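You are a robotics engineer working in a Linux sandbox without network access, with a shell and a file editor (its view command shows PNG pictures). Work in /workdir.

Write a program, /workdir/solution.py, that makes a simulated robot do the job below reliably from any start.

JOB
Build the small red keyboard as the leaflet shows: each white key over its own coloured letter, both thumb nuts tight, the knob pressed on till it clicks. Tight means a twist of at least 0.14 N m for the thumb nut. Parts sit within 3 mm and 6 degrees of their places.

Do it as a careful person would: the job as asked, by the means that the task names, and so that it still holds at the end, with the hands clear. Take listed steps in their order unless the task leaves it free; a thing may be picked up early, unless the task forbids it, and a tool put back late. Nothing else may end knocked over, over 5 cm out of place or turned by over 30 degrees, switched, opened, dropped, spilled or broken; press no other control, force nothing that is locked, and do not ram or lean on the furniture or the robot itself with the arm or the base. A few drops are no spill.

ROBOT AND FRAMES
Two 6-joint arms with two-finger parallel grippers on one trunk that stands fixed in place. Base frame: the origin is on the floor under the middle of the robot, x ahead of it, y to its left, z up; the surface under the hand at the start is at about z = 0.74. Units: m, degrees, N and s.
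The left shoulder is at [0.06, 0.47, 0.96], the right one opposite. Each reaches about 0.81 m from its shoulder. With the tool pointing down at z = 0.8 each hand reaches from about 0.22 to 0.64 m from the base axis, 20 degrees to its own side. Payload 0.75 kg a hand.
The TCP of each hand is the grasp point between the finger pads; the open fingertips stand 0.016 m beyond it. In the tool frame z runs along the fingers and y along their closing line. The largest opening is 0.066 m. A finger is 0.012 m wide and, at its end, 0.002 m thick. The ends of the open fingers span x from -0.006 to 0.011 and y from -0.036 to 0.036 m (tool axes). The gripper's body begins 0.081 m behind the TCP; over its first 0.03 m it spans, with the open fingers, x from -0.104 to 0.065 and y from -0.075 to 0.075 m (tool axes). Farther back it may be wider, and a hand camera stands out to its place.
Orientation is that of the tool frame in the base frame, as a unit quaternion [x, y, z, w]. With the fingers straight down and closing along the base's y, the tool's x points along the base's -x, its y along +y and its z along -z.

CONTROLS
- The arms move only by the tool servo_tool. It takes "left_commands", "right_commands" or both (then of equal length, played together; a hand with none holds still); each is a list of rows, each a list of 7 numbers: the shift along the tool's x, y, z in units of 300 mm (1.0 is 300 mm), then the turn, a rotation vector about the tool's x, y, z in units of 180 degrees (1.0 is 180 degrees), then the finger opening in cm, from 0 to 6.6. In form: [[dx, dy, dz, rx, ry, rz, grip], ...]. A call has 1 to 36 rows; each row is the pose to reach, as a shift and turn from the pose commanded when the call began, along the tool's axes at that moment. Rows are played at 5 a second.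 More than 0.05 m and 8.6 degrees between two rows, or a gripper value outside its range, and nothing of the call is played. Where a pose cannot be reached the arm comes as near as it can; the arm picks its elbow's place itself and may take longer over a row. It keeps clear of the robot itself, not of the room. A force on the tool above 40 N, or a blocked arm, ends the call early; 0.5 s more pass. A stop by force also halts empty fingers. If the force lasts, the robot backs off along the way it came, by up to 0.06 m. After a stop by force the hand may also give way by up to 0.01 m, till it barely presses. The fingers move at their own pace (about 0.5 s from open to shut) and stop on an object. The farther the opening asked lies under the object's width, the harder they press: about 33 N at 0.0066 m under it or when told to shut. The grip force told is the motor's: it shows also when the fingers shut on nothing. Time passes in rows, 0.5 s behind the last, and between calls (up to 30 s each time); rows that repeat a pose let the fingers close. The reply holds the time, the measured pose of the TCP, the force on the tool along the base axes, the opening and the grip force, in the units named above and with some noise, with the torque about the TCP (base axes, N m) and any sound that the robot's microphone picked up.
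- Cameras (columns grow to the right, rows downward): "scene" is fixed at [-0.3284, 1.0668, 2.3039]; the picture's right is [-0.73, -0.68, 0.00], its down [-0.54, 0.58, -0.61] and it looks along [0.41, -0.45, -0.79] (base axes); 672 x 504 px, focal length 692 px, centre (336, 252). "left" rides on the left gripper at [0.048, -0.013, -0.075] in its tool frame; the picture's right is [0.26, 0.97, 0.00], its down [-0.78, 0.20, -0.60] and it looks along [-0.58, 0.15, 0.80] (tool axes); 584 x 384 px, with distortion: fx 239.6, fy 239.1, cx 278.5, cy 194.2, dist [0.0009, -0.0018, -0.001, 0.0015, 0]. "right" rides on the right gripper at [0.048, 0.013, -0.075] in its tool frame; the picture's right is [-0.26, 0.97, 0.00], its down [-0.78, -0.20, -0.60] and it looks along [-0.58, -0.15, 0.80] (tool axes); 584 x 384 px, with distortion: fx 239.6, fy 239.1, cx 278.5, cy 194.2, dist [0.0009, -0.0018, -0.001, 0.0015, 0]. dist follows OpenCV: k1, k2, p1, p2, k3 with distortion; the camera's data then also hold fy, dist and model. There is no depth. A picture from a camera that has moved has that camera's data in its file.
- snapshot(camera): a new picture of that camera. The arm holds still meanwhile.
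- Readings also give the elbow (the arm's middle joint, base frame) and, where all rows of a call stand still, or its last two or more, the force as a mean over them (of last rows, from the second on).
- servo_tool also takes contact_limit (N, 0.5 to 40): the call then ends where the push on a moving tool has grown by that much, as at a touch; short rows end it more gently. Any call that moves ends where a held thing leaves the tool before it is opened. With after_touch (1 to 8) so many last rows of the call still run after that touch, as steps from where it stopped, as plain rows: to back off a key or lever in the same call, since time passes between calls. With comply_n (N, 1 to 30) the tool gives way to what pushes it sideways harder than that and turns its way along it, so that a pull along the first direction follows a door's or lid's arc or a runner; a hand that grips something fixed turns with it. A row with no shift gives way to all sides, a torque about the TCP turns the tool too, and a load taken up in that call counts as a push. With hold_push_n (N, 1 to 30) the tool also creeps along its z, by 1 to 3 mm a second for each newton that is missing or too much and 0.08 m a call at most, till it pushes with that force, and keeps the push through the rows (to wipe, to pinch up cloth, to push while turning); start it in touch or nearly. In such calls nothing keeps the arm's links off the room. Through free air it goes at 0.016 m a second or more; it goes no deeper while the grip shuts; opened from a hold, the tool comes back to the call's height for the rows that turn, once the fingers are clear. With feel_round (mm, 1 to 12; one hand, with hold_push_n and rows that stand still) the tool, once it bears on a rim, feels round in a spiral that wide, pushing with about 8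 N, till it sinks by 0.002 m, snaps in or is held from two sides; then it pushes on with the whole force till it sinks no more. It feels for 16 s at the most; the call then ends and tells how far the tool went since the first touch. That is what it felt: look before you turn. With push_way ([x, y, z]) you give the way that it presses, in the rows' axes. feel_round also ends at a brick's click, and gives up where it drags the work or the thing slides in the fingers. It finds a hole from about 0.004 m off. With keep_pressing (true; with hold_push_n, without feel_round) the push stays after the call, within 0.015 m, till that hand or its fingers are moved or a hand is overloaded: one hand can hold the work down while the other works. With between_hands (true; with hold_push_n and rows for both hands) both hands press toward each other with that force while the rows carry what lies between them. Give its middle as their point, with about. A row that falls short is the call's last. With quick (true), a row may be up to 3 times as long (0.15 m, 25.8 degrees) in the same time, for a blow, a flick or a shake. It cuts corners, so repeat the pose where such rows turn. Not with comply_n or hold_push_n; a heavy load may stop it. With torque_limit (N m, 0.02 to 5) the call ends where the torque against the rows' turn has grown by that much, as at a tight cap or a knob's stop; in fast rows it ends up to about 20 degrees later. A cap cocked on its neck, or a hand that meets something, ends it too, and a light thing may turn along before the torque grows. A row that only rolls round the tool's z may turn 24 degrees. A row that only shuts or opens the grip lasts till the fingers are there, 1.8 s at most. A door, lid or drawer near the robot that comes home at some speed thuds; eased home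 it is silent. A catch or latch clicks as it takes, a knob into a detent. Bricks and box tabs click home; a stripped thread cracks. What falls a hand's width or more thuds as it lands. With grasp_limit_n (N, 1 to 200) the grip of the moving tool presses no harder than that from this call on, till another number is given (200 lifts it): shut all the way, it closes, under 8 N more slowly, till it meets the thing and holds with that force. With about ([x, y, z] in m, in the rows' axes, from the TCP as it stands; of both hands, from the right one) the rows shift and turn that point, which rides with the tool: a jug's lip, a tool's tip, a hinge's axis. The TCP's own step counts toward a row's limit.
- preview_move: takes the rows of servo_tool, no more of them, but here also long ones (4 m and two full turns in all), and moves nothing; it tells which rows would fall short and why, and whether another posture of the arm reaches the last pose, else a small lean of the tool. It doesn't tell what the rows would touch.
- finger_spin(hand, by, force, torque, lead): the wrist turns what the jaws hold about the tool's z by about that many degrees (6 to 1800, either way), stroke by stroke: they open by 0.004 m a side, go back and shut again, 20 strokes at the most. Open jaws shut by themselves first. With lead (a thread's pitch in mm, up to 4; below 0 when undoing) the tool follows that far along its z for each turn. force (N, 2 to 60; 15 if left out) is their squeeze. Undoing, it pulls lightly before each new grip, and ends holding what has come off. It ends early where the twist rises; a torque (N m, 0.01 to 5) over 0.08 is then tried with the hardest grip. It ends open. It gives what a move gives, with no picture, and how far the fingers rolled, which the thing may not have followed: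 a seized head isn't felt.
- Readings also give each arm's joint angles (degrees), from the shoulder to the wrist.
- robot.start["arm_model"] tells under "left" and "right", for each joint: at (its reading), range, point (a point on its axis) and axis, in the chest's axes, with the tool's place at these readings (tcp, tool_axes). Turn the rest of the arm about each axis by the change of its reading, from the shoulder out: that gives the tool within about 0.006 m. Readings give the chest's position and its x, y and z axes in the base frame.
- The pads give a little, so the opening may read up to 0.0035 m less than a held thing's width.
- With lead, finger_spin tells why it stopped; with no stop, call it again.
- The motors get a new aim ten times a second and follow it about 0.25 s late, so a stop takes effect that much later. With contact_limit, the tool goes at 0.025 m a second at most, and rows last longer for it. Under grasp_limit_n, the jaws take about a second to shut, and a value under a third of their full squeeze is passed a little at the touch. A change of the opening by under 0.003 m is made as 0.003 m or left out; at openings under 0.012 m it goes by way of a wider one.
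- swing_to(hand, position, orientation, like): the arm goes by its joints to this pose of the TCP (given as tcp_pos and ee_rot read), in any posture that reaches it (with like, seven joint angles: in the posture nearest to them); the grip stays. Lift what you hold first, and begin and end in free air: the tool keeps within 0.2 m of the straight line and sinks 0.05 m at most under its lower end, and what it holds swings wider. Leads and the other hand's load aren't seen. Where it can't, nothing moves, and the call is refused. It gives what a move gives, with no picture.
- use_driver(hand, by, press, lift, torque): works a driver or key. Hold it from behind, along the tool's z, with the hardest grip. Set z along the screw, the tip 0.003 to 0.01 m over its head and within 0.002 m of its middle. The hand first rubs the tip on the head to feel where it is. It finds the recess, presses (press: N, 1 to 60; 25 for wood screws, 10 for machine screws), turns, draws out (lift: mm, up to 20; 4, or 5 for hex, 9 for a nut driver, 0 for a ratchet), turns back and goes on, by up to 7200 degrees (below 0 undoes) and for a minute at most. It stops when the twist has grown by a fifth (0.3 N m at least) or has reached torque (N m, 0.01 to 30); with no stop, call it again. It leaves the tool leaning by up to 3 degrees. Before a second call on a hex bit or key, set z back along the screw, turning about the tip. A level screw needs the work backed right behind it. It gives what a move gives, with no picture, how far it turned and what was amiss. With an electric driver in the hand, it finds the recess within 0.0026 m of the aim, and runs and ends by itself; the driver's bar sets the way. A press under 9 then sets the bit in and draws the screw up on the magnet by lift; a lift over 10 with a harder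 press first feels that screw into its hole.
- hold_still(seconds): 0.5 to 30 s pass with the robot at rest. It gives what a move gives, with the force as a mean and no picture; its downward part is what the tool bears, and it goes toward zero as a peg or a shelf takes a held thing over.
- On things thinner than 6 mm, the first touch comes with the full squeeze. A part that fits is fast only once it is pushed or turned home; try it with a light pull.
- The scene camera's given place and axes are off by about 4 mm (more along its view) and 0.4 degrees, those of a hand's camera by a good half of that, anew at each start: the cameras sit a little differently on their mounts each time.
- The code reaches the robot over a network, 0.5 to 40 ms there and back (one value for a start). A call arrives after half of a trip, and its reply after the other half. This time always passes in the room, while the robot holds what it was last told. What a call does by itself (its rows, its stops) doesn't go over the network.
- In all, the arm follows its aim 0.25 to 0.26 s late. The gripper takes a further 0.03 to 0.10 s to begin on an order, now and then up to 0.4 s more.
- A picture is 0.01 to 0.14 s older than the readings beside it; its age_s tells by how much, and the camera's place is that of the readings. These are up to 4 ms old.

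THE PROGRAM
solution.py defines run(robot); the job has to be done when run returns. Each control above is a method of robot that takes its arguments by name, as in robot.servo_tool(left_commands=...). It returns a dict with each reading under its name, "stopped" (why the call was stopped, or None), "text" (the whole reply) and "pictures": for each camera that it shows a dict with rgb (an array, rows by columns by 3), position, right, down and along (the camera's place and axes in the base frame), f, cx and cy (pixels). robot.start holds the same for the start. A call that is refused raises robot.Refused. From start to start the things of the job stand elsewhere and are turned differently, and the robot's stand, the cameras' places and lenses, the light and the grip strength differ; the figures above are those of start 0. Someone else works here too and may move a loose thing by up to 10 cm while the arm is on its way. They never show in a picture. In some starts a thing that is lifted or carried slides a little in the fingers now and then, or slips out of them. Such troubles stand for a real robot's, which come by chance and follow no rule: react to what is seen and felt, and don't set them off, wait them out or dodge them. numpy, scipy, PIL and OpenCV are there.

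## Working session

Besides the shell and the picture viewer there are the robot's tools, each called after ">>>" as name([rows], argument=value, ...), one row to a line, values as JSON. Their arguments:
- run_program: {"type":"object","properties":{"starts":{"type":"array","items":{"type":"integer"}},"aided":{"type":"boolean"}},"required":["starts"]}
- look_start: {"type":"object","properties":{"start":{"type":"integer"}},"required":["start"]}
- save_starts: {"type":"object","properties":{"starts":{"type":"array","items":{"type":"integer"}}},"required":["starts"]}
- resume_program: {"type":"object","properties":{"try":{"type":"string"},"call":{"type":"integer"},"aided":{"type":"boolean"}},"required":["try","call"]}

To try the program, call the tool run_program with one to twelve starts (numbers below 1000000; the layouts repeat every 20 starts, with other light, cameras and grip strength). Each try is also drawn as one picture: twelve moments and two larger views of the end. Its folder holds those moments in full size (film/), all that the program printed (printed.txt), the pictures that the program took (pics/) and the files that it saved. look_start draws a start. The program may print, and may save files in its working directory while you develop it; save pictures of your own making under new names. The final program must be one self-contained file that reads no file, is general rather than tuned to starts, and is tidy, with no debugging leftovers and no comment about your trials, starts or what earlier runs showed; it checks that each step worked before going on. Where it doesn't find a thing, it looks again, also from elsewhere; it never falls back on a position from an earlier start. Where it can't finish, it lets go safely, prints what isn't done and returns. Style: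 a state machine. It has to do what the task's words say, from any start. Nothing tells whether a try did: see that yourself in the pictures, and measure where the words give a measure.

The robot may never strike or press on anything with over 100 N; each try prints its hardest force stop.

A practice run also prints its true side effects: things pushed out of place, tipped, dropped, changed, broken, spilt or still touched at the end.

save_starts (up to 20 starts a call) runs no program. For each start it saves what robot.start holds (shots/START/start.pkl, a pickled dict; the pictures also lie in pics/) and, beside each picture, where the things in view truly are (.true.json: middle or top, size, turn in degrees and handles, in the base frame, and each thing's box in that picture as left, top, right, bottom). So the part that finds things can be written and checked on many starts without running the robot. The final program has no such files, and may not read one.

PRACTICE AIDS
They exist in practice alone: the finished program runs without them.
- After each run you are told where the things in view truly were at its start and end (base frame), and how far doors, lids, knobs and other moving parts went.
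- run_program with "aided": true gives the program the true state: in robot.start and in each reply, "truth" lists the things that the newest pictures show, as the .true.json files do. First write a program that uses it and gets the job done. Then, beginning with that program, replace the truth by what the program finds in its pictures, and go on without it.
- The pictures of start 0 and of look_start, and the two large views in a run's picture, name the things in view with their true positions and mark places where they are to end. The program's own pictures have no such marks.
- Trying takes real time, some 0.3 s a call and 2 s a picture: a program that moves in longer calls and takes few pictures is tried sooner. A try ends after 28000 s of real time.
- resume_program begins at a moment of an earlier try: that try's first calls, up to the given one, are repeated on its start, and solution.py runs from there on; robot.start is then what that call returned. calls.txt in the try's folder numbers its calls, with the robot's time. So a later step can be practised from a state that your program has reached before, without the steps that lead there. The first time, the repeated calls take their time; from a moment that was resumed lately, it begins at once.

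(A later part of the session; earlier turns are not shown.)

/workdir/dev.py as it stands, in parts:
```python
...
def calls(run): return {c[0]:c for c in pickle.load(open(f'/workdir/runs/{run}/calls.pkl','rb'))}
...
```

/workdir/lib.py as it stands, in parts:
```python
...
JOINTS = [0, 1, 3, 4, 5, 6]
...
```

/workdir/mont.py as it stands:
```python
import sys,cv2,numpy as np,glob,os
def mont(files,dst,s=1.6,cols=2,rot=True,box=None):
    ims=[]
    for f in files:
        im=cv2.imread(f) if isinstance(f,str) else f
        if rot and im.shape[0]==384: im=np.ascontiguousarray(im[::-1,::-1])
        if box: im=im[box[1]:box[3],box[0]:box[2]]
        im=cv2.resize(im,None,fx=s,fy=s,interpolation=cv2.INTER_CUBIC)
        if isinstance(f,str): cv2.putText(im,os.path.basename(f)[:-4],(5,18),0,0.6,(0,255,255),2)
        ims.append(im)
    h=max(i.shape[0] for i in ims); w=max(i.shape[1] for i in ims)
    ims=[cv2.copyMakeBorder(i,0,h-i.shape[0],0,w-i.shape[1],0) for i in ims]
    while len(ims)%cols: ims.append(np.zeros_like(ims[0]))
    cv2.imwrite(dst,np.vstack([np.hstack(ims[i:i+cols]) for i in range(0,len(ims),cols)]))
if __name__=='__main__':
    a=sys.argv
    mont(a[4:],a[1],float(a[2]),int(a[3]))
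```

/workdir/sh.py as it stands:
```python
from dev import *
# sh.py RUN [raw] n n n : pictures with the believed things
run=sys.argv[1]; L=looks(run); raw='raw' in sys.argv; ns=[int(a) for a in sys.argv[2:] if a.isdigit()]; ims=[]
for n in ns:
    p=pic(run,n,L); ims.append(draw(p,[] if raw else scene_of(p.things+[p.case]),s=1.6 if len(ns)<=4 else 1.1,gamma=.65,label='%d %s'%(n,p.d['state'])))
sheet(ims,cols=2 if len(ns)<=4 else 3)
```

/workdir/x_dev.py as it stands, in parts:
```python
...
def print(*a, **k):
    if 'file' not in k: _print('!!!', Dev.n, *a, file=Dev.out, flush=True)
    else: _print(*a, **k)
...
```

>>> run_program(starts=[128,120,122,123,124,127,131,134], aided=true)

```text
start 128: the program ran to its end; ended at 2697 s after 1399 calls; force stops 0; side effects: none; picture: runs/030_start128/film.png
truly, at the start (base frame, m): small keyboard case middle [0.37, 0.186, 0.77], turned -94.0 degrees; piano key middle [0.425, 0.537, 0.756], turned -84.0 degrees; piano key middle [0.445, -0.082, 0.756], turned -89.0 degrees; piano key middle [0.442, 0.374, 0.756], turned -84.0 degrees; piano key middle [0.473, -0.269, 0.751], turned -70.0 degrees; piano key middle [0.416, 0.618, 0.756], turned -84.0 degrees; piano key middle [0.38, 0.013, 0.756], turned -94.0 degrees; piano key middle [0.433, 0.455, 0.756], turned -84.0 degrees; wide piano key middle [0.311, -0.179, 0.755], turned 10.0 degrees; piano key middle [0.421, 0.577, 0.762], turned -84.0 degrees; piano key middle [0.429, 0.496, 0.762], turned -84.0 degrees; piano key middle [0.438, 0.414, 0.762], turned -84.0 degrees; piano key middle [0.444, -0.033, 0.762], turned -89.0 degrees; piano key middle [0.446, -0.181, 0.762], turned -89.0 degrees; key rail middle [0.302, 0.532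, 0.753], turned 98.0 degrees; thumb nut middle [0.323, -0.037, 0.752], turned -178.0 degrees
truly, at the end (base frame, m): small keyboard case middle [0.368, 0.187, 0.77], turned -94.0 degrees; piano key middle [0.354, 0.27, 0.766], turned -94.0 degrees; piano key middle [0.352, 0.247, 0.766], turned -94.0 degrees; piano key middle [0.351, 0.224, 0.766], turned -94.0 degrees; piano key middle [0.349, 0.2, 0.766], turned -94.0 degrees; piano key middle [0.348, 0.177, 0.766], turned -94.0 degrees; piano key middle [0.346, 0.153, 0.766], turned -94.0 degrees; piano key middle [0.344, 0.13, 0.766], turned -94.0 degrees; wide piano key middle [0.342, 0.106, 0.766], turned -94.0 degrees; piano key middle [0.378, 0.26, 0.772], turned -94.0 degrees; piano key middle [0.376, 0.23, 0.772], turned -94.0 degrees; piano key middle [0.373, 0.189, 0.772], turned -94.0 degrees; piano key middle [0.371, 0.163, 0.772], turned -94.0 degrees; piano key middle [0.37, 0.137, 0.772], turned -93.0 degrees; key rail middle [0.405, 0.184, 0.783], turned -94.0 degrees; thumb nut middle [0.412, 0.292, 0.797], turned -115.0 degrees
sim 2698 calls 1399 real 2805 cpu 268 left 0 troubles 7

start 120: the program ran to its end; ended at 3346 s after 1754 calls; force stops 0; side effects: none; picture: runs/030_start120/film.png
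truly, at the start (base frame, m): small keyboard case middle [0.418, 0.274, 0.77], turned -93.0 degrees; piano key middle [0.481, 0.628, 0.756], turned -94.0 degrees; piano key middle [0.481, -0.016, 0.756], turned -92.0 degrees; piano key middle [0.47, 0.464, 0.756], turned -94.0 degrees; piano key middle [0.512, -0.158, 0.756], turned -98.0 degrees; piano key middle [0.49, 0.728, 0.756], turned 72.0 degrees; piano key middle [0.483, 0.083, 0.756], turned -92.0 degrees; piano key middle [0.476, 0.546, 0.756], turned -94.0 degrees; wide piano key middle [0.479, -0.065, 0.756], turned -92.0 degrees; piano key middle [0.484, 0.669, 0.762], turned -94.0 degrees; piano key middle [0.478, 0.587, 0.762], turned -94.0 degrees; piano key middle [0.473, 0.505, 0.762], turned -94.0 degrees; piano key middle [0.482, 0.033, 0.762], turned -92.0 degrees; piano key middle [0.362, -0.1, 0.762], turned 31.0 degrees; key rail middle [0.368, 0.594, 0.753], turned -94.0 degrees; thumb nut middle [0.556, 0.045, 0.752], turned -141.0 degrees
truly, at the end (base frame, m): small keyboard case middle [0.404, 0.279, 0.77], turned -101.0 degrees; piano key middle [0.401, 0.364, 0.766], turned -102.0 degrees; piano key middle [0.396, 0.341, 0.766], turned -102.0 degrees; piano key middle [0.391, 0.318, 0.766], turned -102.0 degrees; piano key middle [0.387, 0.295, 0.766], turned -102.0 degrees; piano key middle [0.382, 0.272, 0.766], turned -102.0 degrees; piano key middle [0.377, 0.249, 0.766], turned -102.0 degrees; piano key middle [0.373, 0.226, 0.766], turned -102.0 degrees; wide piano key middle [0.368, 0.203, 0.766], turned -102.0 degrees; piano key middle [0.424, 0.35, 0.772], turned -102.0 degrees; piano key middle [0.418, 0.321, 0.772], turned -102.0 degrees; piano key middle [0.41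, 0.281, 0.772], turned -102.0 degrees; piano key middle [0.404, 0.255, 0.772], turned -102.0 degrees; piano key middle [0.399, 0.23, 0.772], turned -101.0 degrees; key rail middle [0.44, 0.272, 0.783], turned 79.0 degrees; thumb nut middle [0.461, 0.378, 0.797], turned -22.0 degrees
sim 3346 calls 1754 real 3419 cpu 274 left 0 troubles 9

start 122: the program ran to its end; ended at 3162 s after 1658 calls; force stops 0; side effects: none; picture: runs/030_start122/film.png
truly, at the start (base frame, m): small keyboard case middle [0.439, 0.226, 0.77], turned -85.0 degrees; piano key middle [0.486, 0.57, 0.756], turned -98.0 degrees; piano key middle [0.485, -0.045, 0.756], turned -92.0 degrees; piano key middle [0.463, 0.408, 0.756], turned -98.0 degrees; piano key middle [0.483, -0.22, 0.756], turned -129.0 degrees; piano key middle [0.497, 0.651, 0.756], turned -98.0 degrees; piano key middle [0.489, 0.053, 0.756], turned -92.0 degrees; piano key middle [0.475, 0.489, 0.756], turned -98.0 degrees; wide piano key middle [0.483, -0.094, 0.756], turned -92.0 degrees; piano key middle [0.492, 0.611, 0.762], turned -98.0 degrees; piano key middle [0.48, 0.529, 0.762], turned -98.0 degrees; piano key middle [0.469, 0.448, 0.762], turned -98.0 degrees; piano key middle [0.487, 0.004, 0.762], turned -92.0 degrees; piano key middle [0.481, -0.143, 0.762], turned -92.0 degrees; key rail middle [0.365, 0.609, 0.753], turned 82.0 degrees; thumb nut middle [0.37, 0.015, 0.752], turned 120.0 degrees
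truly, at the end (base frame, m): small keyboard case middle [0.438, 0.226, 0.77], turned -84.0 degrees; piano key middle [0.409, 0.306, 0.766], turned -84.0 degrees; piano key middle [0.412, 0.283, 0.766], turned -84.0 degrees; piano key middle [0.414, 0.26, 0.766], turned -84.0 degrees; piano key middle [0.416, 0.236, 0.766], turned -84.0 degrees; piano key middle [0.419, 0.213, 0.766], turned -84.0 degrees; piano key middle [0.422, 0.189, 0.766], turned -84.0 degrees; piano key middle [0.424, 0.166, 0.766], turned -84.0 degrees; wide piano key middle [0.426, 0.142, 0.766], turned -84.0 degrees; piano key middle [0.435, 0.3, 0.772], turned -84.0 degrees; piano key middle [0.438, 0.271, 0.772], turned -84.0 degrees; piano key middle [0.443, 0.23, 0.772], turned -84.0 degrees; piano key middle [0.445, 0.204, 0.772], turned -84.0 degrees; piano key middle [0.448, 0.177, 0.772], turned -84.0 degrees; key rail middle [0.474, 0.231, 0.783], turned -84.0 degrees; thumb nut middle [0.463, 0.337, 0.797], turned 169.0 degrees
sim 3162 calls 1658 real 3165 cpu 260 left 0 troubles 9

start 123: the program ran to its end; ended at 2460 s after 1365 calls; force stops 0; side effects: none; picture: runs/030_start123/film.png
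truly, at the start (base frame, m): small keyboard case middle [0.376, 0.227, 0.77], turned -91.0 degrees; piano key middle [0.397, 0.589, 0.756], turned -84.0 degrees; piano key middle [0.449, -0.05, 0.756], turned -90.0 degrees; piano key middle [0.415, 0.426, 0.756], turned -84.0 degrees; piano key middle [0.448, -0.197, 0.756], turned -90.0 degrees; piano key middle [0.388, 0.671, 0.756], turned -84.0 degrees; piano key middle [0.45, 0.049, 0.756], turned -90.0 degrees; piano key middle [0.406, 0.508, 0.756], turned -84.0 degrees; wide piano key middle [0.449, -0.099, 0.756], turned -90.0 degrees; piano key middle [0.392, 0.63, 0.762], turned -84.0 degrees; piano key middle [0.413, 0.55, 0.762], turned 105.0 degrees; piano key middle [0.41, 0.467, 0.762], turned -84.0 degrees; piano key middle [0.449, -0.001, 0.762], turned -90.0 degrees; piano key middle [0.404, -0.16, 0.762], turned 92.0 degrees; key rail middle [0.291, 0.536, 0.753], turned -84.0 degrees; thumb nut middle [0.328, 0.0, 0.752], turned 178.0 degrees
truly, at the end (base frame, m): small keyboard case middle [0.366, 0.237, 0.77], turned -88.0 degrees; piano key middle [0.343, 0.318, 0.766], turned -88.0 degrees; piano key middle [0.344, 0.295, 0.766], turned -88.0 degrees; piano key middle [0.344, 0.272, 0.766], turned -87.0 degrees; piano key middle [0.346, 0.248, 0.766], turned -88.0 degrees; piano key middle [0.346, 0.225, 0.766], turned -88.0 degrees; piano key middle [0.347, 0.201, 0.766], turned -88.0 degrees; piano key middle [0.348, 0.178, 0.766], turned -88.0 degrees; wide piano key middle [0.349, 0.154, 0.766], turned -87.0 degrees; piano key middle [0.368, 0.31, 0.772], turned -88.0 degrees; piano key middle [0.37, 0.282, 0.772], turned -88.0 degrees; piano key middle [0.371, 0.241, 0.772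], turned -88.0 degrees; piano key middle [0.372, 0.214, 0.772], turned -88.0 degrees; piano key middle [0.373, 0.188, 0.772], turned -88.0 degrees; key rail middle [0.402, 0.239, 0.783], turned 93.0 degrees; thumb nut middle [0.398, 0.347, 0.797], turned -82.0 degrees
sim 2460 calls 1365 real 2518 cpu 331 left 2 troubles 7

start 124: the program ran to its end; ended at 2832 s after 1486 calls; force stops 0; side effects: none; picture: runs/030_start124/film.png
truly, at the start (base frame, m): small keyboard case middle [0.445, 0.234, 0.77], turned -86.0 degrees; piano key middle [0.446, 0.586, 0.756], turned -86.0 degrees; piano key middle [0.486, -0.056, 0.756], turned -89.0 degrees; piano key middle [0.459, 0.423, 0.756], turned -86.0 degrees; piano key middle [0.487, -0.204, 0.756], turned -89.0 degrees; piano key middle [0.44, 0.668, 0.756], turned -86.0 degrees; piano key middle [0.484, 0.042, 0.756], turned -89.0 degrees; piano key middle [0.453, 0.505, 0.756], turned -86.0 degrees; wide piano key middle [0.486, -0.105, 0.756], turned -89.0 degrees; piano key middle [0.443, 0.627, 0.762], turned -86.0 degrees; piano key middle [0.449, 0.546, 0.762], turned -86.0 degrees; piano key middle [0.456, 0.464, 0.762], turned -86.0 degrees; piano key middle [0.507, -0.013, 0.762], turned -91.0 degrees; piano key middle [0.487, -0.155, 0.762], turned -89.0 degrees; key rail middle [0.339, 0.537, 0.753], turned -86.0 degrees; thumb nut middle [0.377, -0.01, 0.752], turned 160.0 degrees
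truly, at the end (base frame, m): small keyboard case middle [0.446, 0.235, 0.77], turned -85.0 degrees; piano key middle [0.42, 0.315, 0.766], turned -85.0 degrees; piano key middle [0.422, 0.291, 0.766], turned -86.0 degrees; piano key middle [0.424, 0.268, 0.766], turned -85.0 degrees; piano key middle [0.425, 0.245, 0.766], turned -85.0 degrees; piano key middle [0.427, 0.221, 0.766], turned -85.0 degrees; piano key middle [0.429, 0.198, 0.766], turned -86.0 degrees; piano key middle [0.431, 0.174, 0.766], turned -86.0 degrees; wide piano key middle [0.432, 0.151, 0.766], turned -86.0 degrees; piano key middle [0.445, 0.308, 0.772], turned -85.0 degrees; piano key middle [0.448, 0.279, 0.772], turned -85.0 degrees; piano key middle [0.451, 0.238, 0.772], turned -85.0 degrees; piano key middle [0.452, 0.212, 0.772], turned -85.0 degrees; piano key middle [0.455, 0.186, 0.772], turned -85.0 degrees; key rail middle [0.482, 0.237, 0.783], turned 95.0 degrees; thumb nut middle [0.474, 0.345, 0.797], turned -144.0 degrees
sim 2832 calls 1486 real 3019 cpu 230 left 0 troubles 8

start 127: the program ran to its end; ended at 3628 s after 1937 calls; force stops 0; side effects: none; picture: runs/030_start127/film.png
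truly, at the start (base frame, m): small keyboard case middle [0.406, 0.275, 0.77], turned -91.0 degrees; piano key middle [0.42, 0.611, 0.756], turned -96.0 degrees; piano key middle [0.443, -0.005, 0.756], turned -76.0 degrees; piano key middle [0.401, 0.448, 0.756], turned -96.0 degrees; piano key middle [0.479, -0.148, 0.756], turned -76.0 degrees; piano key middle [0.429, 0.693, 0.756], turned -96.0 degrees; piano key middle [0.419, 0.091, 0.756], turned -76.0 degrees; piano key middle [0.411, 0.53, 0.756], turned -96.0 degrees; wide piano key middle [0.455, -0.052, 0.756], turned -76.0 degrees; piano key middle [0.425, 0.652, 0.762], turned -96.0 degrees; piano key middle [0.415, 0.57, 0.762], turned -96.0 degrees; piano key middle [0.406, 0.489, 0.762], turned -96.0 degrees; piano key middle [0.431, 0.043, 0.762], turned -76.0 degrees; piano key middle [0.487, -0.099, 0.762], turned 106.0 degrees; key rail middle [0.305, 0.583, 0.753], turned -96.0 degrees; thumb nut middle [0.303, 0.073, 0.752], turned 26.0 degrees
truly, at the end (base frame, m): small keyboard case middle [0.393, 0.266, 0.77], turned -92.0 degrees; piano key middle [0.377, 0.35, 0.766], turned -92.0 degrees; piano key middle [0.376, 0.326, 0.766], turned -92.0 degrees; piano key middle [0.375, 0.302, 0.766], turned -92.0 degrees; piano key middle [0.374, 0.279, 0.766], turned -92.0 degrees; piano key middle [0.373, 0.256, 0.766], turned -92.0 degrees; piano key middle [0.372, 0.232, 0.766], turned -92.0 degrees; piano key middle [0.371, 0.209, 0.766], turned -92.0 degrees; wide piano key middle [0.37, 0.185, 0.766], turned -92.0 degrees; piano key middle [0.401, 0.34, 0.772], turned -92.0 degrees; piano key middle [0.4, 0.311, 0.772], turned -92.0 degrees; piano key middle [0.399, 0.269, 0.772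], turned -92.0 degrees; piano key middle [0.397, 0.243, 0.772], turned -92.0 degrees; piano key middle [0.396, 0.217, 0.772], turned -92.0 degrees; key rail middle [0.43, 0.264, 0.783], turned 88.0 degrees; thumb nut middle [0.434, 0.373, 0.797], turned -1.0 degrees
sim 3628 calls 1937 real 3830 cpu 262 left 0 troubles 21

start 131: the program ran to its end; ended at 2635 s after 1366 calls; force stops 0; side effects: none; picture: runs/030_start131/film.png
truly, at the start (base frame, m): small keyboard case middle [0.419, 0.27, 0.77], turned -91.0 degrees; piano key middle [0.412, 0.606, 0.756], turned -95.0 degrees; piano key middle [0.428, 0.01, 0.756], turned -90.0 degrees; piano key middle [0.399, 0.443, 0.756], turned -95.0 degrees; piano key middle [0.354, -0.17, 0.755], turned 118.0 degrees; piano key middle [0.419, 0.688, 0.756], turned -95.0 degrees; piano key middle [0.428, 0.108, 0.756], turned -90.0 degrees; piano key middle [0.405, 0.525, 0.756], turned -95.0 degrees; wide piano key middle [0.428, -0.04, 0.756], turned -90.0 degrees; piano key middle [0.415, 0.647, 0.762], turned -95.0 degrees; piano key middle [0.441, 0.568, 0.762], turned -93.0 degrees; piano key middle [0.402, 0.484, 0.762], turned -95.0 degrees; piano key middle [0.491, 0.068, 0.762], turned -96.0 degrees; piano key middle [0.466, -0.101, 0.762], turned -91.0 degrees; key rail middle [0.298, 0.574, 0.753], turned -95.0 degrees; thumb nut middle [0.407, 0.06, 0.752], turned -9.0 degrees
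truly, at the end (base frame, m): small keyboard case middle [0.417, 0.273, 0.77], turned -92.0 degrees; piano key middle [0.4, 0.356, 0.766], turned -92.0 degrees; piano key middle [0.399, 0.332, 0.766], turned -92.0 degrees; piano key middle [0.398, 0.308, 0.766], turned -92.0 degrees; piano key middle [0.397, 0.285, 0.766], turned -92.0 degrees; piano key middle [0.396, 0.262, 0.766], turned -92.0 degrees; piano key middle [0.395, 0.238, 0.766], turned -92.0 degrees; piano key middle [0.395, 0.215, 0.766], turned -92.0 degrees; wide piano key middle [0.394, 0.191, 0.766], turned -92.0 degrees; piano key middle [0.424, 0.346, 0.772], turned -92.0 degrees; piano key middle [0.423, 0.317, 0.772], turned -92.0 degrees; piano key middle [0.422, 0.275, 0.772], turned -92.0 degrees; piano key middle [0.421, 0.249, 0.772], turned -92.0 degrees; piano key middle [0.42, 0.223, 0.772], turned -92.0 degrees; key rail middle [0.454, 0.271, 0.783], turned 88.0 degrees; thumb nut middle [0.457, 0.379, 0.797], turned 32.0 degrees
sim 2635 calls 1366 real 2881 cpu 222 left 0 troubles 5

start 134: the program ran to its end; ended at 2384 s after 1334 calls; force stops 8, the hardest at 44 N; side effects: none; picture: runs/030_start134/film.png
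truly, at the start (base frame, m): small keyboard case middle [0.413, 0.28, 0.77], turned -90.0 degrees; piano key middle [0.425, 0.653, 0.756], turned -89.0 degrees; piano key middle [0.397, -0.01, 0.756], turned 109.0 degrees; piano key middle [0.427, 0.489, 0.756], turned -89.0 degrees; piano key middle [0.438, -0.152, 0.756], turned -80.0 degrees; piano key middle [0.444, 0.728, 0.756], turned -92.0 degrees; piano key middle [0.287, 0.027, 0.756], turned 1.0 degrees; piano key middle [0.426, 0.571, 0.756], turned -89.0 degrees; wide piano key middle [0.42, -0.055, 0.756], turned -80.0 degrees; piano key middle [0.425, 0.694, 0.762], turned -89.0 degrees; piano key middle [0.426, 0.612, 0.762], turned -89.0 degrees; piano key middle [0.427, 0.53, 0.762], turned -89.0 degrees; piano key middle [0.402, 0.042, 0.762], turned -80.0 degrees; piano key middle [0.48, -0.096, 0.762], turned -61.0 degrees; key rail middle [0.315, 0.611, 0.753], turned -89.0 degrees; thumb nut middle [0.289, 0.135, 0.746], turned -74.0 degrees
truly, at the end (base frame, m): small keyboard case middle [0.412, 0.281, 0.77], turned -90.0 degrees; piano key middle [0.392, 0.364, 0.766], turned -90.0 degrees; piano key middle [0.392, 0.34, 0.766], turned -90.0 degrees; piano key middle [0.392, 0.317, 0.766], turned -90.0 degrees; piano key middle [0.392, 0.293, 0.766], turned -90.0 degrees; piano key middle [0.392, 0.269, 0.766], turned -90.0 degrees; piano key middle [0.392, 0.246, 0.766], turned -89.0 degrees; piano key middle [0.393, 0.222, 0.766], turned -90.0 degrees; wide piano key middle [0.393, 0.199, 0.766], turned -90.0 degrees; piano key middle [0.417, 0.354, 0.772], turned -90.0 degrees; piano key middle [0.417, 0.325, 0.772], turned -90.0 degrees; piano key middle [0.418, 0.284, 0.772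], turned -89.0 degrees; piano key middle [0.418, 0.258, 0.772], turned -89.0 degrees; piano key middle [0.418, 0.232, 0.772], turned -89.0 degrees; key rail middle [0.45, 0.281, 0.783], turned 90.0 degrees; thumb nut middle [0.448, 0.39, 0.802], turned -31.0 degrees
sim 2384 calls 1334 real 2378 cpu 237 left 3 troubles 15
```

```bash
cd /workdir; for d in runs/030_*; do echo $d; grep '!!!' $d/dev.txt | cut -c1-110 | awk '{n=$2; $1="";$2=""; if ($0==p) c=c","n; else {if (p!="") print "  "c p; c=n; p=$0}} END {print "  "c p}'; done
```

```text
runs/030_start120
  668  align: the part has slipped from the fingers
  898,1162  insert: the part has not found its way in
  1204  align: the part has slipped from the fingers
  1483,1530  tighten: the nut is not tight yet
  1565,1602  tighten: the nut is not between the fingers
  1648  tighten: the nut is not tight yet
  1754  The keyboard is built.
runs/030_start122
  278  align: the part has slipped from the fingers
  737,855,864,875,905  insert: the part has not found its way in
  1422  thread: the nut is not between the fingers
  1503  tighten: the nut is not tight yet
  1630  press: the knob has not clicked
  1658  The keyboard is built.
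runs/030_start123
  982  thread: the part has not gone onto its pins
  983  recover: the part has slipped from the fingers
  1129  thread: the part has not gone onto its pins
  1130  recover: the part has slipped from the fingers
  1148  right thumb nut: not seen in its seat
  1219  right thumb nut: no way to grip it
  1364  right thumb nut: not found
  1365  Not done: right thumb nut, knob
runs/030_start124
  500,817,826  insert: the part has not found its way in
  1045  thread: the nut is not between the fingers
  1125,1169  tighten: the nut is not tight yet
  1278  thread: the nut is not between the fingers
  1358  tighten: the nut is not tight yet
  1486  The keyboard is built.
runs/030_start127
  576,775,951  insert: the part has not found its way in
  1005  thread: the part has not gone onto its pins
  1014  align: the case was not where it had been
  1023  thread: the part has slipped from the fingers
  1102,1145,1188,1233,1276,1319,1363,1406  tighten: the nut is not tight yet
  1523  run_down: the nut is not between the fingers
  1602,1645  tighten: the nut is not tight yet
  1679  tighten: the nut is not between the fingers
  1722,1765,1809  tighten: the nut is not tight yet
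  1937  The keyboard is built.
runs/030_start128
  525,632,862,870,990,1003  insert: the part has not found its way in
  1104  thread: the nut is not between the fingers
  1399  The keyboard is built.
runs/030_start131
  248,524  insert: the part has not found its way in
  610  insert: the hand does not come to rest where it should
  1156  thread: the nut is not between the fingers
  1236  tighten: the nut is not tight yet
  1366  The keyboard is built.
runs/030_start134
  343  align: the part has slipped from the fingers
  765,773,895,904  insert: the part has not found its way in
  1131  thread: the part has slipped from the fingers
  1192,1201,1210  align: the left arm was stopped: stopped in row 9 (left hand): the force on the tool passed its limit
  1247  thread: the part has not gone onto its pins
  1255  align: the left arm was stopped: stopped in row 9 (left hand): the force on the tool passed its limit
  1265  align: the left arm was stopped: stopped in row 7 (left hand): the force on the tool passed its limit
  1304,1313,1322  align: the left arm was stopped: stopped in row 9 (left hand): the force on the tool passed its limit
  1334  Not done: left thumb nut, right thumb nut, knob
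```

```bash
cd /workdir; awk '/CHOOSE left thumb/{f=1} f' runs/030_start124/dev.txt | grep -v "settle\|follow_case\|seen \|hover\|plan " | cut -c1-150 | head -120
```

```text
1017 CHOOSE left thumb nut
1017 INSPECT
1021 PICK
    gap 21.3 at [ 0.8 -0.1  0.9 -0.   0.2  0.3]
1032 ALIGN
    [1037] see_load 0.83/34 [ 0.3 -0.1 -0.3  0.4 -0.1 -0. ]
    held True [ 0.7  0.2  0.6 -0.1  0.4 -0. ]
1040 THREAD
    [1044] see_load 0.52/21 [ 0.  -1.7 -0.4  0.6  0.2 -0. ]
    held True [11.5  0.5  0.6  0.3  3.  -0.1]
    off seat [1.6 0.3]
!!! 1045 thread: the nut is not between the fingers
1045 RECOVER
1047 FIND_NUT
    [1053] seen_in_seat 0.81/37 [-0.1 -0.1  5.4  1.1 -0.1 -0. ]
    off seat [0.2 5.4]
    off seat [0.2 5.4]
    off seat [0.2 5.4]
1066 RUN_DOWN
    [1070] stroke [125.  285.    8.2   0.1] turned 285 False tips [-0.2  1.1  8.9]
    [1075] stroke [125.  285.    8.2   0.1] turned 285 False tips [0.9 1.2 8.4]
    [1080] stroke [125.  285.    8.2   0.1] turned 285 False tips [-0.3  2.2  7.9]
    [1085] stroke [125.  285.    8.2   0.1] turned 285 False tips [-0.2  2.1  7.2]
    [1090] stroke [125.  285.    8.2   0.1] turned 285 False tips [-0.3  2.6  7.2]
    [1095] stroke [125.  285.    8.2   0.1] turned 285 False tips [-0.5  3.4  6.6]
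    [1100] stroke [125.  285.    8.2   0.1] turned 285 False tips [-0.5  3.   6.3]
      [1103]  stopped in row 24 (left hand): the torque grew by the amount asked; the commanded pose is now the measured one
    [1105] stroke [125.  285.    8.2   0.1] turned 188 True tips [-1.5  1.8  6.2]
1105 TIGHTEN
    [1110] stroke [-18.   18.    1.5   0.5] turned 17 False tips [-0.4  1.3  6. ]
    [1115] stroke [-108.    18.     1.5    0.5] turned 17 False tips [-0.2  1.9  6.1]
    [1120] stroke [-18.   18.    1.5   0.5] turned 17 False tips [0.2 1.4 6.2]
    [1125] stroke [-108.    24.     1.5    0.1] turned 23 False tips [-1.   3.7  5.8]
!!! 1125 tighten: the nut is not tight yet
1125 RECOVER
1126 FIND_NUT
    [1133] seen_in_seat 0.77/37 [-0.1 -0.1  0.7  1.2 -0.   0. ]
    off seat [0.1 0.7]
    off seat [0.1 0.7]
    off seat [0.1 0.7]
1145 RUN_DOWN
      [1147]  stopped in row 2 (left hand): the torque grew by the amount asked; the commanded pose is now the measured one
    [1149] stroke [125.  285.    8.2   0.1] turned 10 True tips [1.5 0.1 5.9]
1149 TIGHTEN
    [1154] stroke [125.   18.    1.5   0.5] turned 17 False tips [ 0.9 -0.3  5.9]
    [1159] stroke [35.  18.   1.5  0.5] turned 17 False tips [-0.  -1.   5.7]
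    [1164] stroke [125.   18.    1.5   0.5] turned 16 False tips [ 1.4 -0.   5.6]
    [1169] stroke [35.  24.   1.5  0.1] turned 23 False tips [ 0.5 -2.   5.6]
!!! 1169 tighten: the nut is not tight yet
1169 RECOVER
1170 FIND_NUT
    [1176] seen_in_seat 0.79/37 [-0.1 -0.1  0.8  1.2 -0.1 -0. ]
    off seat [0.1 0.8]
    off seat [0.1 0.8]
    off seat [0.1 0.8]
1188 RUN_DOWN
      [1190]  stopped in row 3 (left hand): the torque grew by the amount asked; the commanded pose is now the measured one
    [1192] stroke [125.  285.    8.2   0.1] turned 13 True tips [0.8 0.7 4.9]
1192 TIGHTEN
    [1197] stroke [125.   18.    1.5   0.5] turned 17 False tips [ 0.2 -0.3  4.9]
    [1202] stroke [35.  18.   1.5  0.5] turned 17 False tips [ 0.3 -1.7  4.9]
    [1207] stroke [125.   18.    1.5   0.5] turned 17 False tips [ 1.  -0.3  4.8]
      [1210]  stopped in row 13 (left hand): the torque grew by the amount asked; the commanded pose is now the measured one
    [1212] stroke [35.  24.   1.5  0.1] turned 15 True tips [-0.3 -0.5  4.8]
    [1217] stroke [125.   14.    1.5   0.5] turned 13 False tips [-0.2 -0.4  4.8]
1218 CHECK
    [1222] seen_in_seat 0.81/37 [-0.2 -0.1  0.7  1.1 -0.1  0. ]
    off seat [0.2 0.7]
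    off seat [0.2 0.7]
1229 CHOOSE right thumb nut
1229 INSPECT
1233 PICK
    gap 21.6 at [ 0.1  1.1  0.6 -0.2 -0.3  0. ]
1242 SET_DOWN
    [1248] see_load 0.80/33 [ 0.   1.  -0.7 -0.1 -0.3 -0. ]
    held True [ 1.  -0.1 -0.  -0.3 -0.1 -0. ]
1252 CHOOSE right thumb nut
1252 INSPECT
1258 PICK
    gap 21.6 at [ 0.2 -0.9  0.6  0.2  0.1  0. ]
1267 ALIGN
    [1272] see_load 0.79/34 [ 0.2 -0.5  0.3  0.2  0.1 -0. ]
    held True [-0.3  0.2  0.8  0.1  0.2 -0. ]
1273 THREAD
    [1277] see_load 0.47/23 [-0.6 -3.6  2.1 -3.1  0.2 -0. ]
    held True [11.9  0.4 -0.2  0.5  1.9 -0.1]
    off seat [2.  0.2]
!!! 1278 thread: the nut is not between the fingers
1278 RECOVER
1280 FIND_NUT
    [1286] seen_in_seat 0.74/38 [-0.   0.   5.4  0.2 -0.   0. ]
    off seat [0.  5.4]
    off seat [0.  5.4]
    off seat [0.  5.4]
1299 RUN_DOWN
    [1303] stroke [125.  285.    8.2   0.1] turned 285 False tips [0.7 0.8 8.4]
    [1308] stroke [125.  285.    8.2   0.1] turned 284 False tips [-0.4  1.   8. ]
    [1313] stroke [125.  285.    8.2   0.1] turned 285 False tips [0.1 2.7 8.4]
    [1318] stroke [125.  285.    8.2   0.1] turned 285 False tips [1.  5.5 9.3]
    [1323] stroke [125.  285.    8.2   0.1] turned 285 False tips [0.5 4.9 8.8]
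    [1328] stroke [125.  285.    8.2   0.1] turned 285 False tips [0.9 6.6 8.5]
    [1333] stroke [125.  285.    8.2   0.1] turned 284 False tips [0.9 6.8 8.4]
      [1336]  stopped in row 26 (left hand): the torque grew by the amount asked; the commanded pose is now the measured one
    [1338] stroke [125.  285.    8.2   0.1] turned 204 True tips [-1.5  7.1  9.5]
1338 TIGHTEN
    [1343] stroke [-33.6  18.    1.5   0.5] turned 17 False tips [-0.8  6.5  9.7]
    [1348] stroke [-123.6   18.     1.5    0.5] turned 17 False tips [0.4 7.2 9.5]
    [1353] stroke [-33.6  18.    1.5   0.5] turned 17 False tips [0.4 6.  9.8]
    [1358] stroke [-123.6   24.     1.5    0.1] turned 23 False tips [0.4 7.2 9.9]
!!! 1358 tighten: the nut is not tight yet
1358 RECOVER
1359 FIND_NUT
    [1366] seen_in_seat 0.75/38 [-0.1 -0.   0.8  0.9 -0.1  0. ]
    off seat [0.1 0.8]
    off seat [0.1 0.8]
    off seat [0.1 0.8]
1380 RUN_DOWN
      [1382]  stopped in row 3 (left hand): the torque grew by the amount asked; the commanded pose is now the measured one
    [1384] stroke [125.  285.    8.2   0.1] turned 5 True tips [-0.7 -0.9  5.1]
1384 TIGHTEN
```

View /workdir/runs/030_start128/film.png

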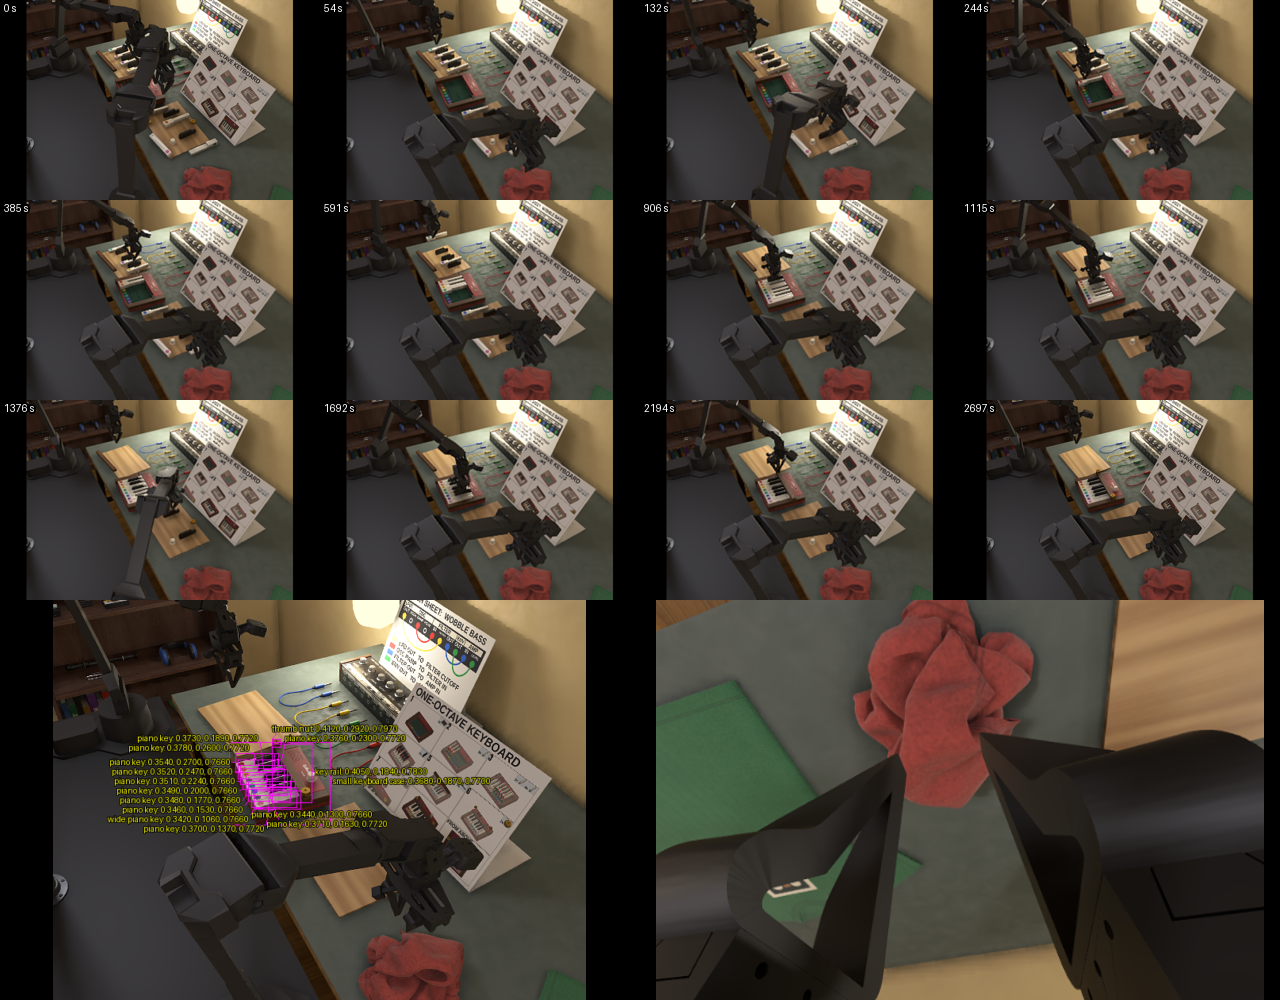

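```bash
cd /workdir; export OMP_NUM_THREADS=1 OPENBLAS_NUM_THREADS=1; cat t_tq.py; cat > t_cl.py <<'EOF'
from dev import *
run=sys.argv[1]; C=calls(run); a,b=map(int,sys.argv[2:4]); np.set_printoptions(precision=1)
for n in range(a,b+1):
    _,st,name,kw,r,_=C[n]; side='right' if 'right_commands' in kw else 'left'
    if side+'_tcp_pos' not in r: continue
    rows=kw.get(side+'_commands'); s=''
    if rows: s='%d rows %s'%(len(rows),np.r_[np.array(rows[-1][:3])*300,np.array(rows[-1][3:6])*180,rows[-1][6]*10].round(1))
    print(n,name[:4],s,{k:v for k,v in kw.items() if 'comm' not in k and k!='seconds'} or '','tcp',np.array(r[side+'_tcp_pos'])*1000,'j',np.array(r[side+'_joint angles'])[JOINTS][3:],'f',np.array(r[side+'_ft_force']),'tz %.2f'%r[side+'_wrist_torque'][2],'gap %.1f'%(r[side+'_finger_gap']*1000),'g %.0f'%r[side+'_grip_force'],'STOP' if r['stopped'] else '')
EOF
python t_cl.py 030_start124 1038 1046;  python t_cl.py 030_start124 1100 1125; python sh.py 030_start124 raw 1037 1044 1272 1277
```

```text
from dev import *
# tightening strokes in short
for run in sys.argv[1:]:
    C=calls(run); out=[]
    for n,(_,st,name,kw,r,*_) in C.items():
        if st in('tighten','run_down') and 'torque_limit' in kw and (st=='tighten' or r['stopped']):
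            p=C[n-1][4]; d=np.array(r['left_tcp_pos'])-p['left_tcp_pos']
            out.append('%s%s %.0f° T%.2f>%.2f d%.0f%s'%('\n  [%d] '%n if st=='run_down' else '','*' if r['stopped'] else '',p['left_joint angles'][6]-r['left_joint angles'][6],p['left_wrist_torque'][2],r['left_wrist_torque'][2],1000*np.linalg.norm(d),' LOST' if r['left_finger_gap']<.017 else ''))
            g=p['left_grip_force']
    print(run,'grip',g,' | '.join(out))
1038 serv 9 rows [-9.   7.4 14.3 -1.  -1.1  1.4  0. ]  tcp [472.9 342.2 822.2] j [ 0.7 53.1 54.6] f [1.4 0.5 2.8] tz 0.04 gap 21.3 g 22 
1039 serv 9 rows [-0.7  0.6  0.6  0.   0.1 -0.2  0. ]  tcp [472.7 342.5 821.6] j [ 0.5 52.9 54.9] f [ 0.7 -1.4  2.6] tz 0.04 gap 21.3 g 23 
1040 serv 9 rows [-0.5  0.1  0.1  0.   0.2 -0.1  0. ]  tcp [473.  342.6 821.2] j [ 0.5 53.3 55.1] f [ 2.  -2.1  2.6] tz 0.07 gap 21.3 g 24 
1041 serv 9 rows [-0.4  0.2  7.2  0.2  0.   0.1  0. ]  tcp [473.4 343.1 815.3] j [ 1.  52.4 54.2] f [ 2.3 -1.6  9.4] tz 0.05 gap 21.3 g 23 
1042 serv 13 rows [  0.   0.   0.   0.   0. -70.   0.]  tcp [475.7 332.8 815.2] j [  2.   50.9 123.2] f [ 4.5 -5.6  1.9] tz -0.18 gap 12.4 g 23 
1043 hold   tcp [475.7 332.7 815.2] j [  2.   50.9 123.2] f [ 4.3 -5.8  2.1] tz -0.17 gap 12.2 g 23 
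1045 serv 3 rows [0. 0. 0. 0. 0. 0. 0.]  tcp [475.7 332.6 815.2] j [  2.   50.9 123.3] f [ 4.  -5.9  1.6] tz -0.15 gap 11.9 g 23 
1046 serv 3 rows [ 0.   0.   0.   0.   0.   0.  21.9]  tcp [475.3 332.7 815.4] j [  1.8  51.1 123.4] f [-2.4  1.1 -0.7] tz -0.03 gap 21.6 g 0 
1100 serv 3 rows [ 0.  0.  0.  0.  0.  0. 34.]  tcp [475.8 345.9 811.7] j [   2.5   49.7 -159.8] f [ 3.3 -0.5 -1.1] tz -0.04 gap 34.0 g 0 
1101 serv 14 rows [   0.     0.     0.     0.     0.  -284.8   34. ]  tcp [475.5 345.5 811.8] j [  2.7  49.8 124.7] f [-0.5 -0.6 -1.5] tz -0.02 gap 34.0 g 0 
1102 serv 3 rows [0. 0. 0. 0. 0. 0. 0.]  tcp [475.  345.3 811.7] j [  2.7  49.8 124.8] f [ 2.7 -1.6  0.5] tz -0.02 gap 21.3 g 23 
1103 serv 36 rows [  0.   0.   0.   0.   0. 285.   0.] {'torque_limit': 0.07} tcp [474.5 347.2 811.5] j [  2.4  50.2 -63.3] f [-1.   0.1  0.3] tz -0.15 gap 21.6 g 23 STOP
1104 serv 2 rows [0. 0. 0. 0. 0. 0. 0.]  tcp [474.5 347.3 811.5] j [  2.5  50.2 -63.2] f [ 3.2 -0.7  1.7] tz -0.10 gap 21.3 g 23 
1105 serv 3 rows [ 0.  0.  0.  0.  0.  0. 34.]  tcp [474.6 346.8 811.5] j [  2.7  50.1 -63. ] f [-2.  -0.1 -0.4] tz 0.01 gap 34.3 g 0 
1106 serv 3 rows [  0.   0.   0.   0.   0. -45.  34.]  tcp [474.6 346.9 811.4] j [  2.7  50.1 -18.3] f [ 3.3 -0.5  0.4] tz -0.12 gap 34.3 g 0 
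1107 serv 3 rows [0. 0. 0. 0. 0. 0. 0.]  tcp [474.4 346.4 811.4] j [  2.6  50.2 -18.2] f [-1.   1.2 -0.5] tz -0.01 gap 21.9 g 23 
1108 serv 14 rows [ 0.  0.  0.  0.  0. 18.  0.] {'torque_limit': 0.45} tcp [474.5 346.5 811.4] j [  2.6  50.1 -35.2] f [ 2.9 -2.   1.5] tz 0.18 gap 21.6 g 23 
1109 serv 2 rows [-0.6 -0.4  0.1  0.1 -0.2 -1.2  0. ]  tcp [474.5 346.5 811.4] j [  2.7  50.1 -35.2] f [ 3.2 -1.7  0.7] tz -0.12 gap 21.6 g 23 
1110 serv 3 rows [ 0.  0.  0.  0.  0.  0. 34.]  tcp [474.2 345.8 811.3] j [  3.1  50.  -35.3] f [ 2.3 -0.7  0.2] tz -0.06 gap 33.5 g 0 
1111 serv 5 rows [ 0.   0.   0.   0.   0.  72.7 34. ]  tcp [474.  346.3 811.3] j [   2.9   50.1 -107.3] f [ 0.  -0.5 -0.4] tz 0.14 gap 33.5 g 0 
1112 serv 3 rows [0. 0. 0. 0. 0. 0. 0.]  tcp [474.4 346.1 811.3] j [   2.9   50.  -107.4] f [1.6 0.2 0.9] tz 0.15 gap 21.9 g 23 
1113 serv 14 rows [ 0.  0.  0.  0.  0. 18.  0.] {'torque_limit': 0.45} tcp [474.6 346.5 811.5] j [   2.9   49.9 -124.9] f [-4.2 -0.5  0.4] tz 0.30 gap 21.6 g 23 
1114 serv 2 rows [ 0.2  0.1 -0.1 -0.3 -0.1 -1.4  0. ]  tcp [474.7 346.5 811.5] j [   3.    49.8 -125. ] f [ 3.2 -1.6  0.5] tz -0.08 gap 21.6 g 23 
1115 serv 3 rows [ 0.  0.  0.  0.  0.  0. 34.]  tcp [474.7 345.8 811.4] j [   3.4   49.8 -125. ] f [ 3.  -0.2 -0.6] tz -0.05 gap 33.5 g 0 
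1116 serv 6 rows [   0.    0.    0.    0.    0. -107.   34.]  tcp [474.3 346.  811.4] j [  3.4  49.9 -18.2] f [ 0.8  0.1 -1. ] tz -0.15 gap 33.5 g 0 
1117 serv 3 rows [0. 0. 0. 0. 0. 0. 0.]  tcp [474.5 346.4 811.2] j [  3.2  50.  -17.8] f [-2.5 -0.2 -0.5] tz -0.10 gap 22.1 g 23 
1118 serv 14 rows [ 0.  0.  0.  0.  0. 18.  0.] {'torque_limit': 0.45} tcp [474.5 346.4 811.2] j [  3.3  49.8 -35.2] f [ 1.6 -1.   0. ] tz 0.21 gap 21.6 g 24 
1119 serv 2 rows [ 0.  -0.3  0.3  0.2 -0.2 -1.   0. ]  tcp [474.5 346.4 811.2] j [  3.4  49.8 -35.2] f [ 3.4 -0.2  0.2] tz -0.08 gap 21.6 g 23 
1120 serv 3 rows [ 0.  0.  0.  0.  0.  0. 34.]  tcp [474.3 345.4 811.5] j [  3.8  49.8 -35.2] f [ 3.3 -1.7 -0.7] tz -0.06 gap 34.6 g 0 
1121 serv 5 rows [ 0.   0.   0.   0.   0.  72.8 34. ]  tcp [474.2 346.4 811.1] j [   3.4   49.9 -107.2] f [-0.3  0.  -0.7] tz 0.13 gap 34.6 g 0 
1122 serv 3 rows [0. 0. 0. 0. 0. 0. 0.]  tcp [474.3 346.3 811.2] j [   3.4   49.8 -107.2] f [2.8 0.2 0.6] tz 0.17 gap 21.9 g 23 
1123 serv 18 rows [ 0.  0.  0.  0.  0. 24.  0.] {'torque_limit': 0.15} tcp [474.9 347.  811.2] j [   3.5   49.5 -130.8] f [ 3.6 -1.7  1.3] tz 0.28 gap 21.6 g 23 
1124 serv 2 rows [ 0.8 -0.2  0.1 -0.3  0.  -1.5  0. ]  tcp [475.  347.  811.2] j [   3.7   49.5 -130.9] f [ 2.8 -0.6  2.2] tz -0.04 gap 21.6 g 24 
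1125 serv 3 rows [ 0.  0.  0.  0.  0.  0. 34.]  tcp [476.4 346.8 811.2] j [   3.7   49.  -130.6] f [ 5.5 -2.1  0.3] tz -0.08 gap 33.8 g 0 
```

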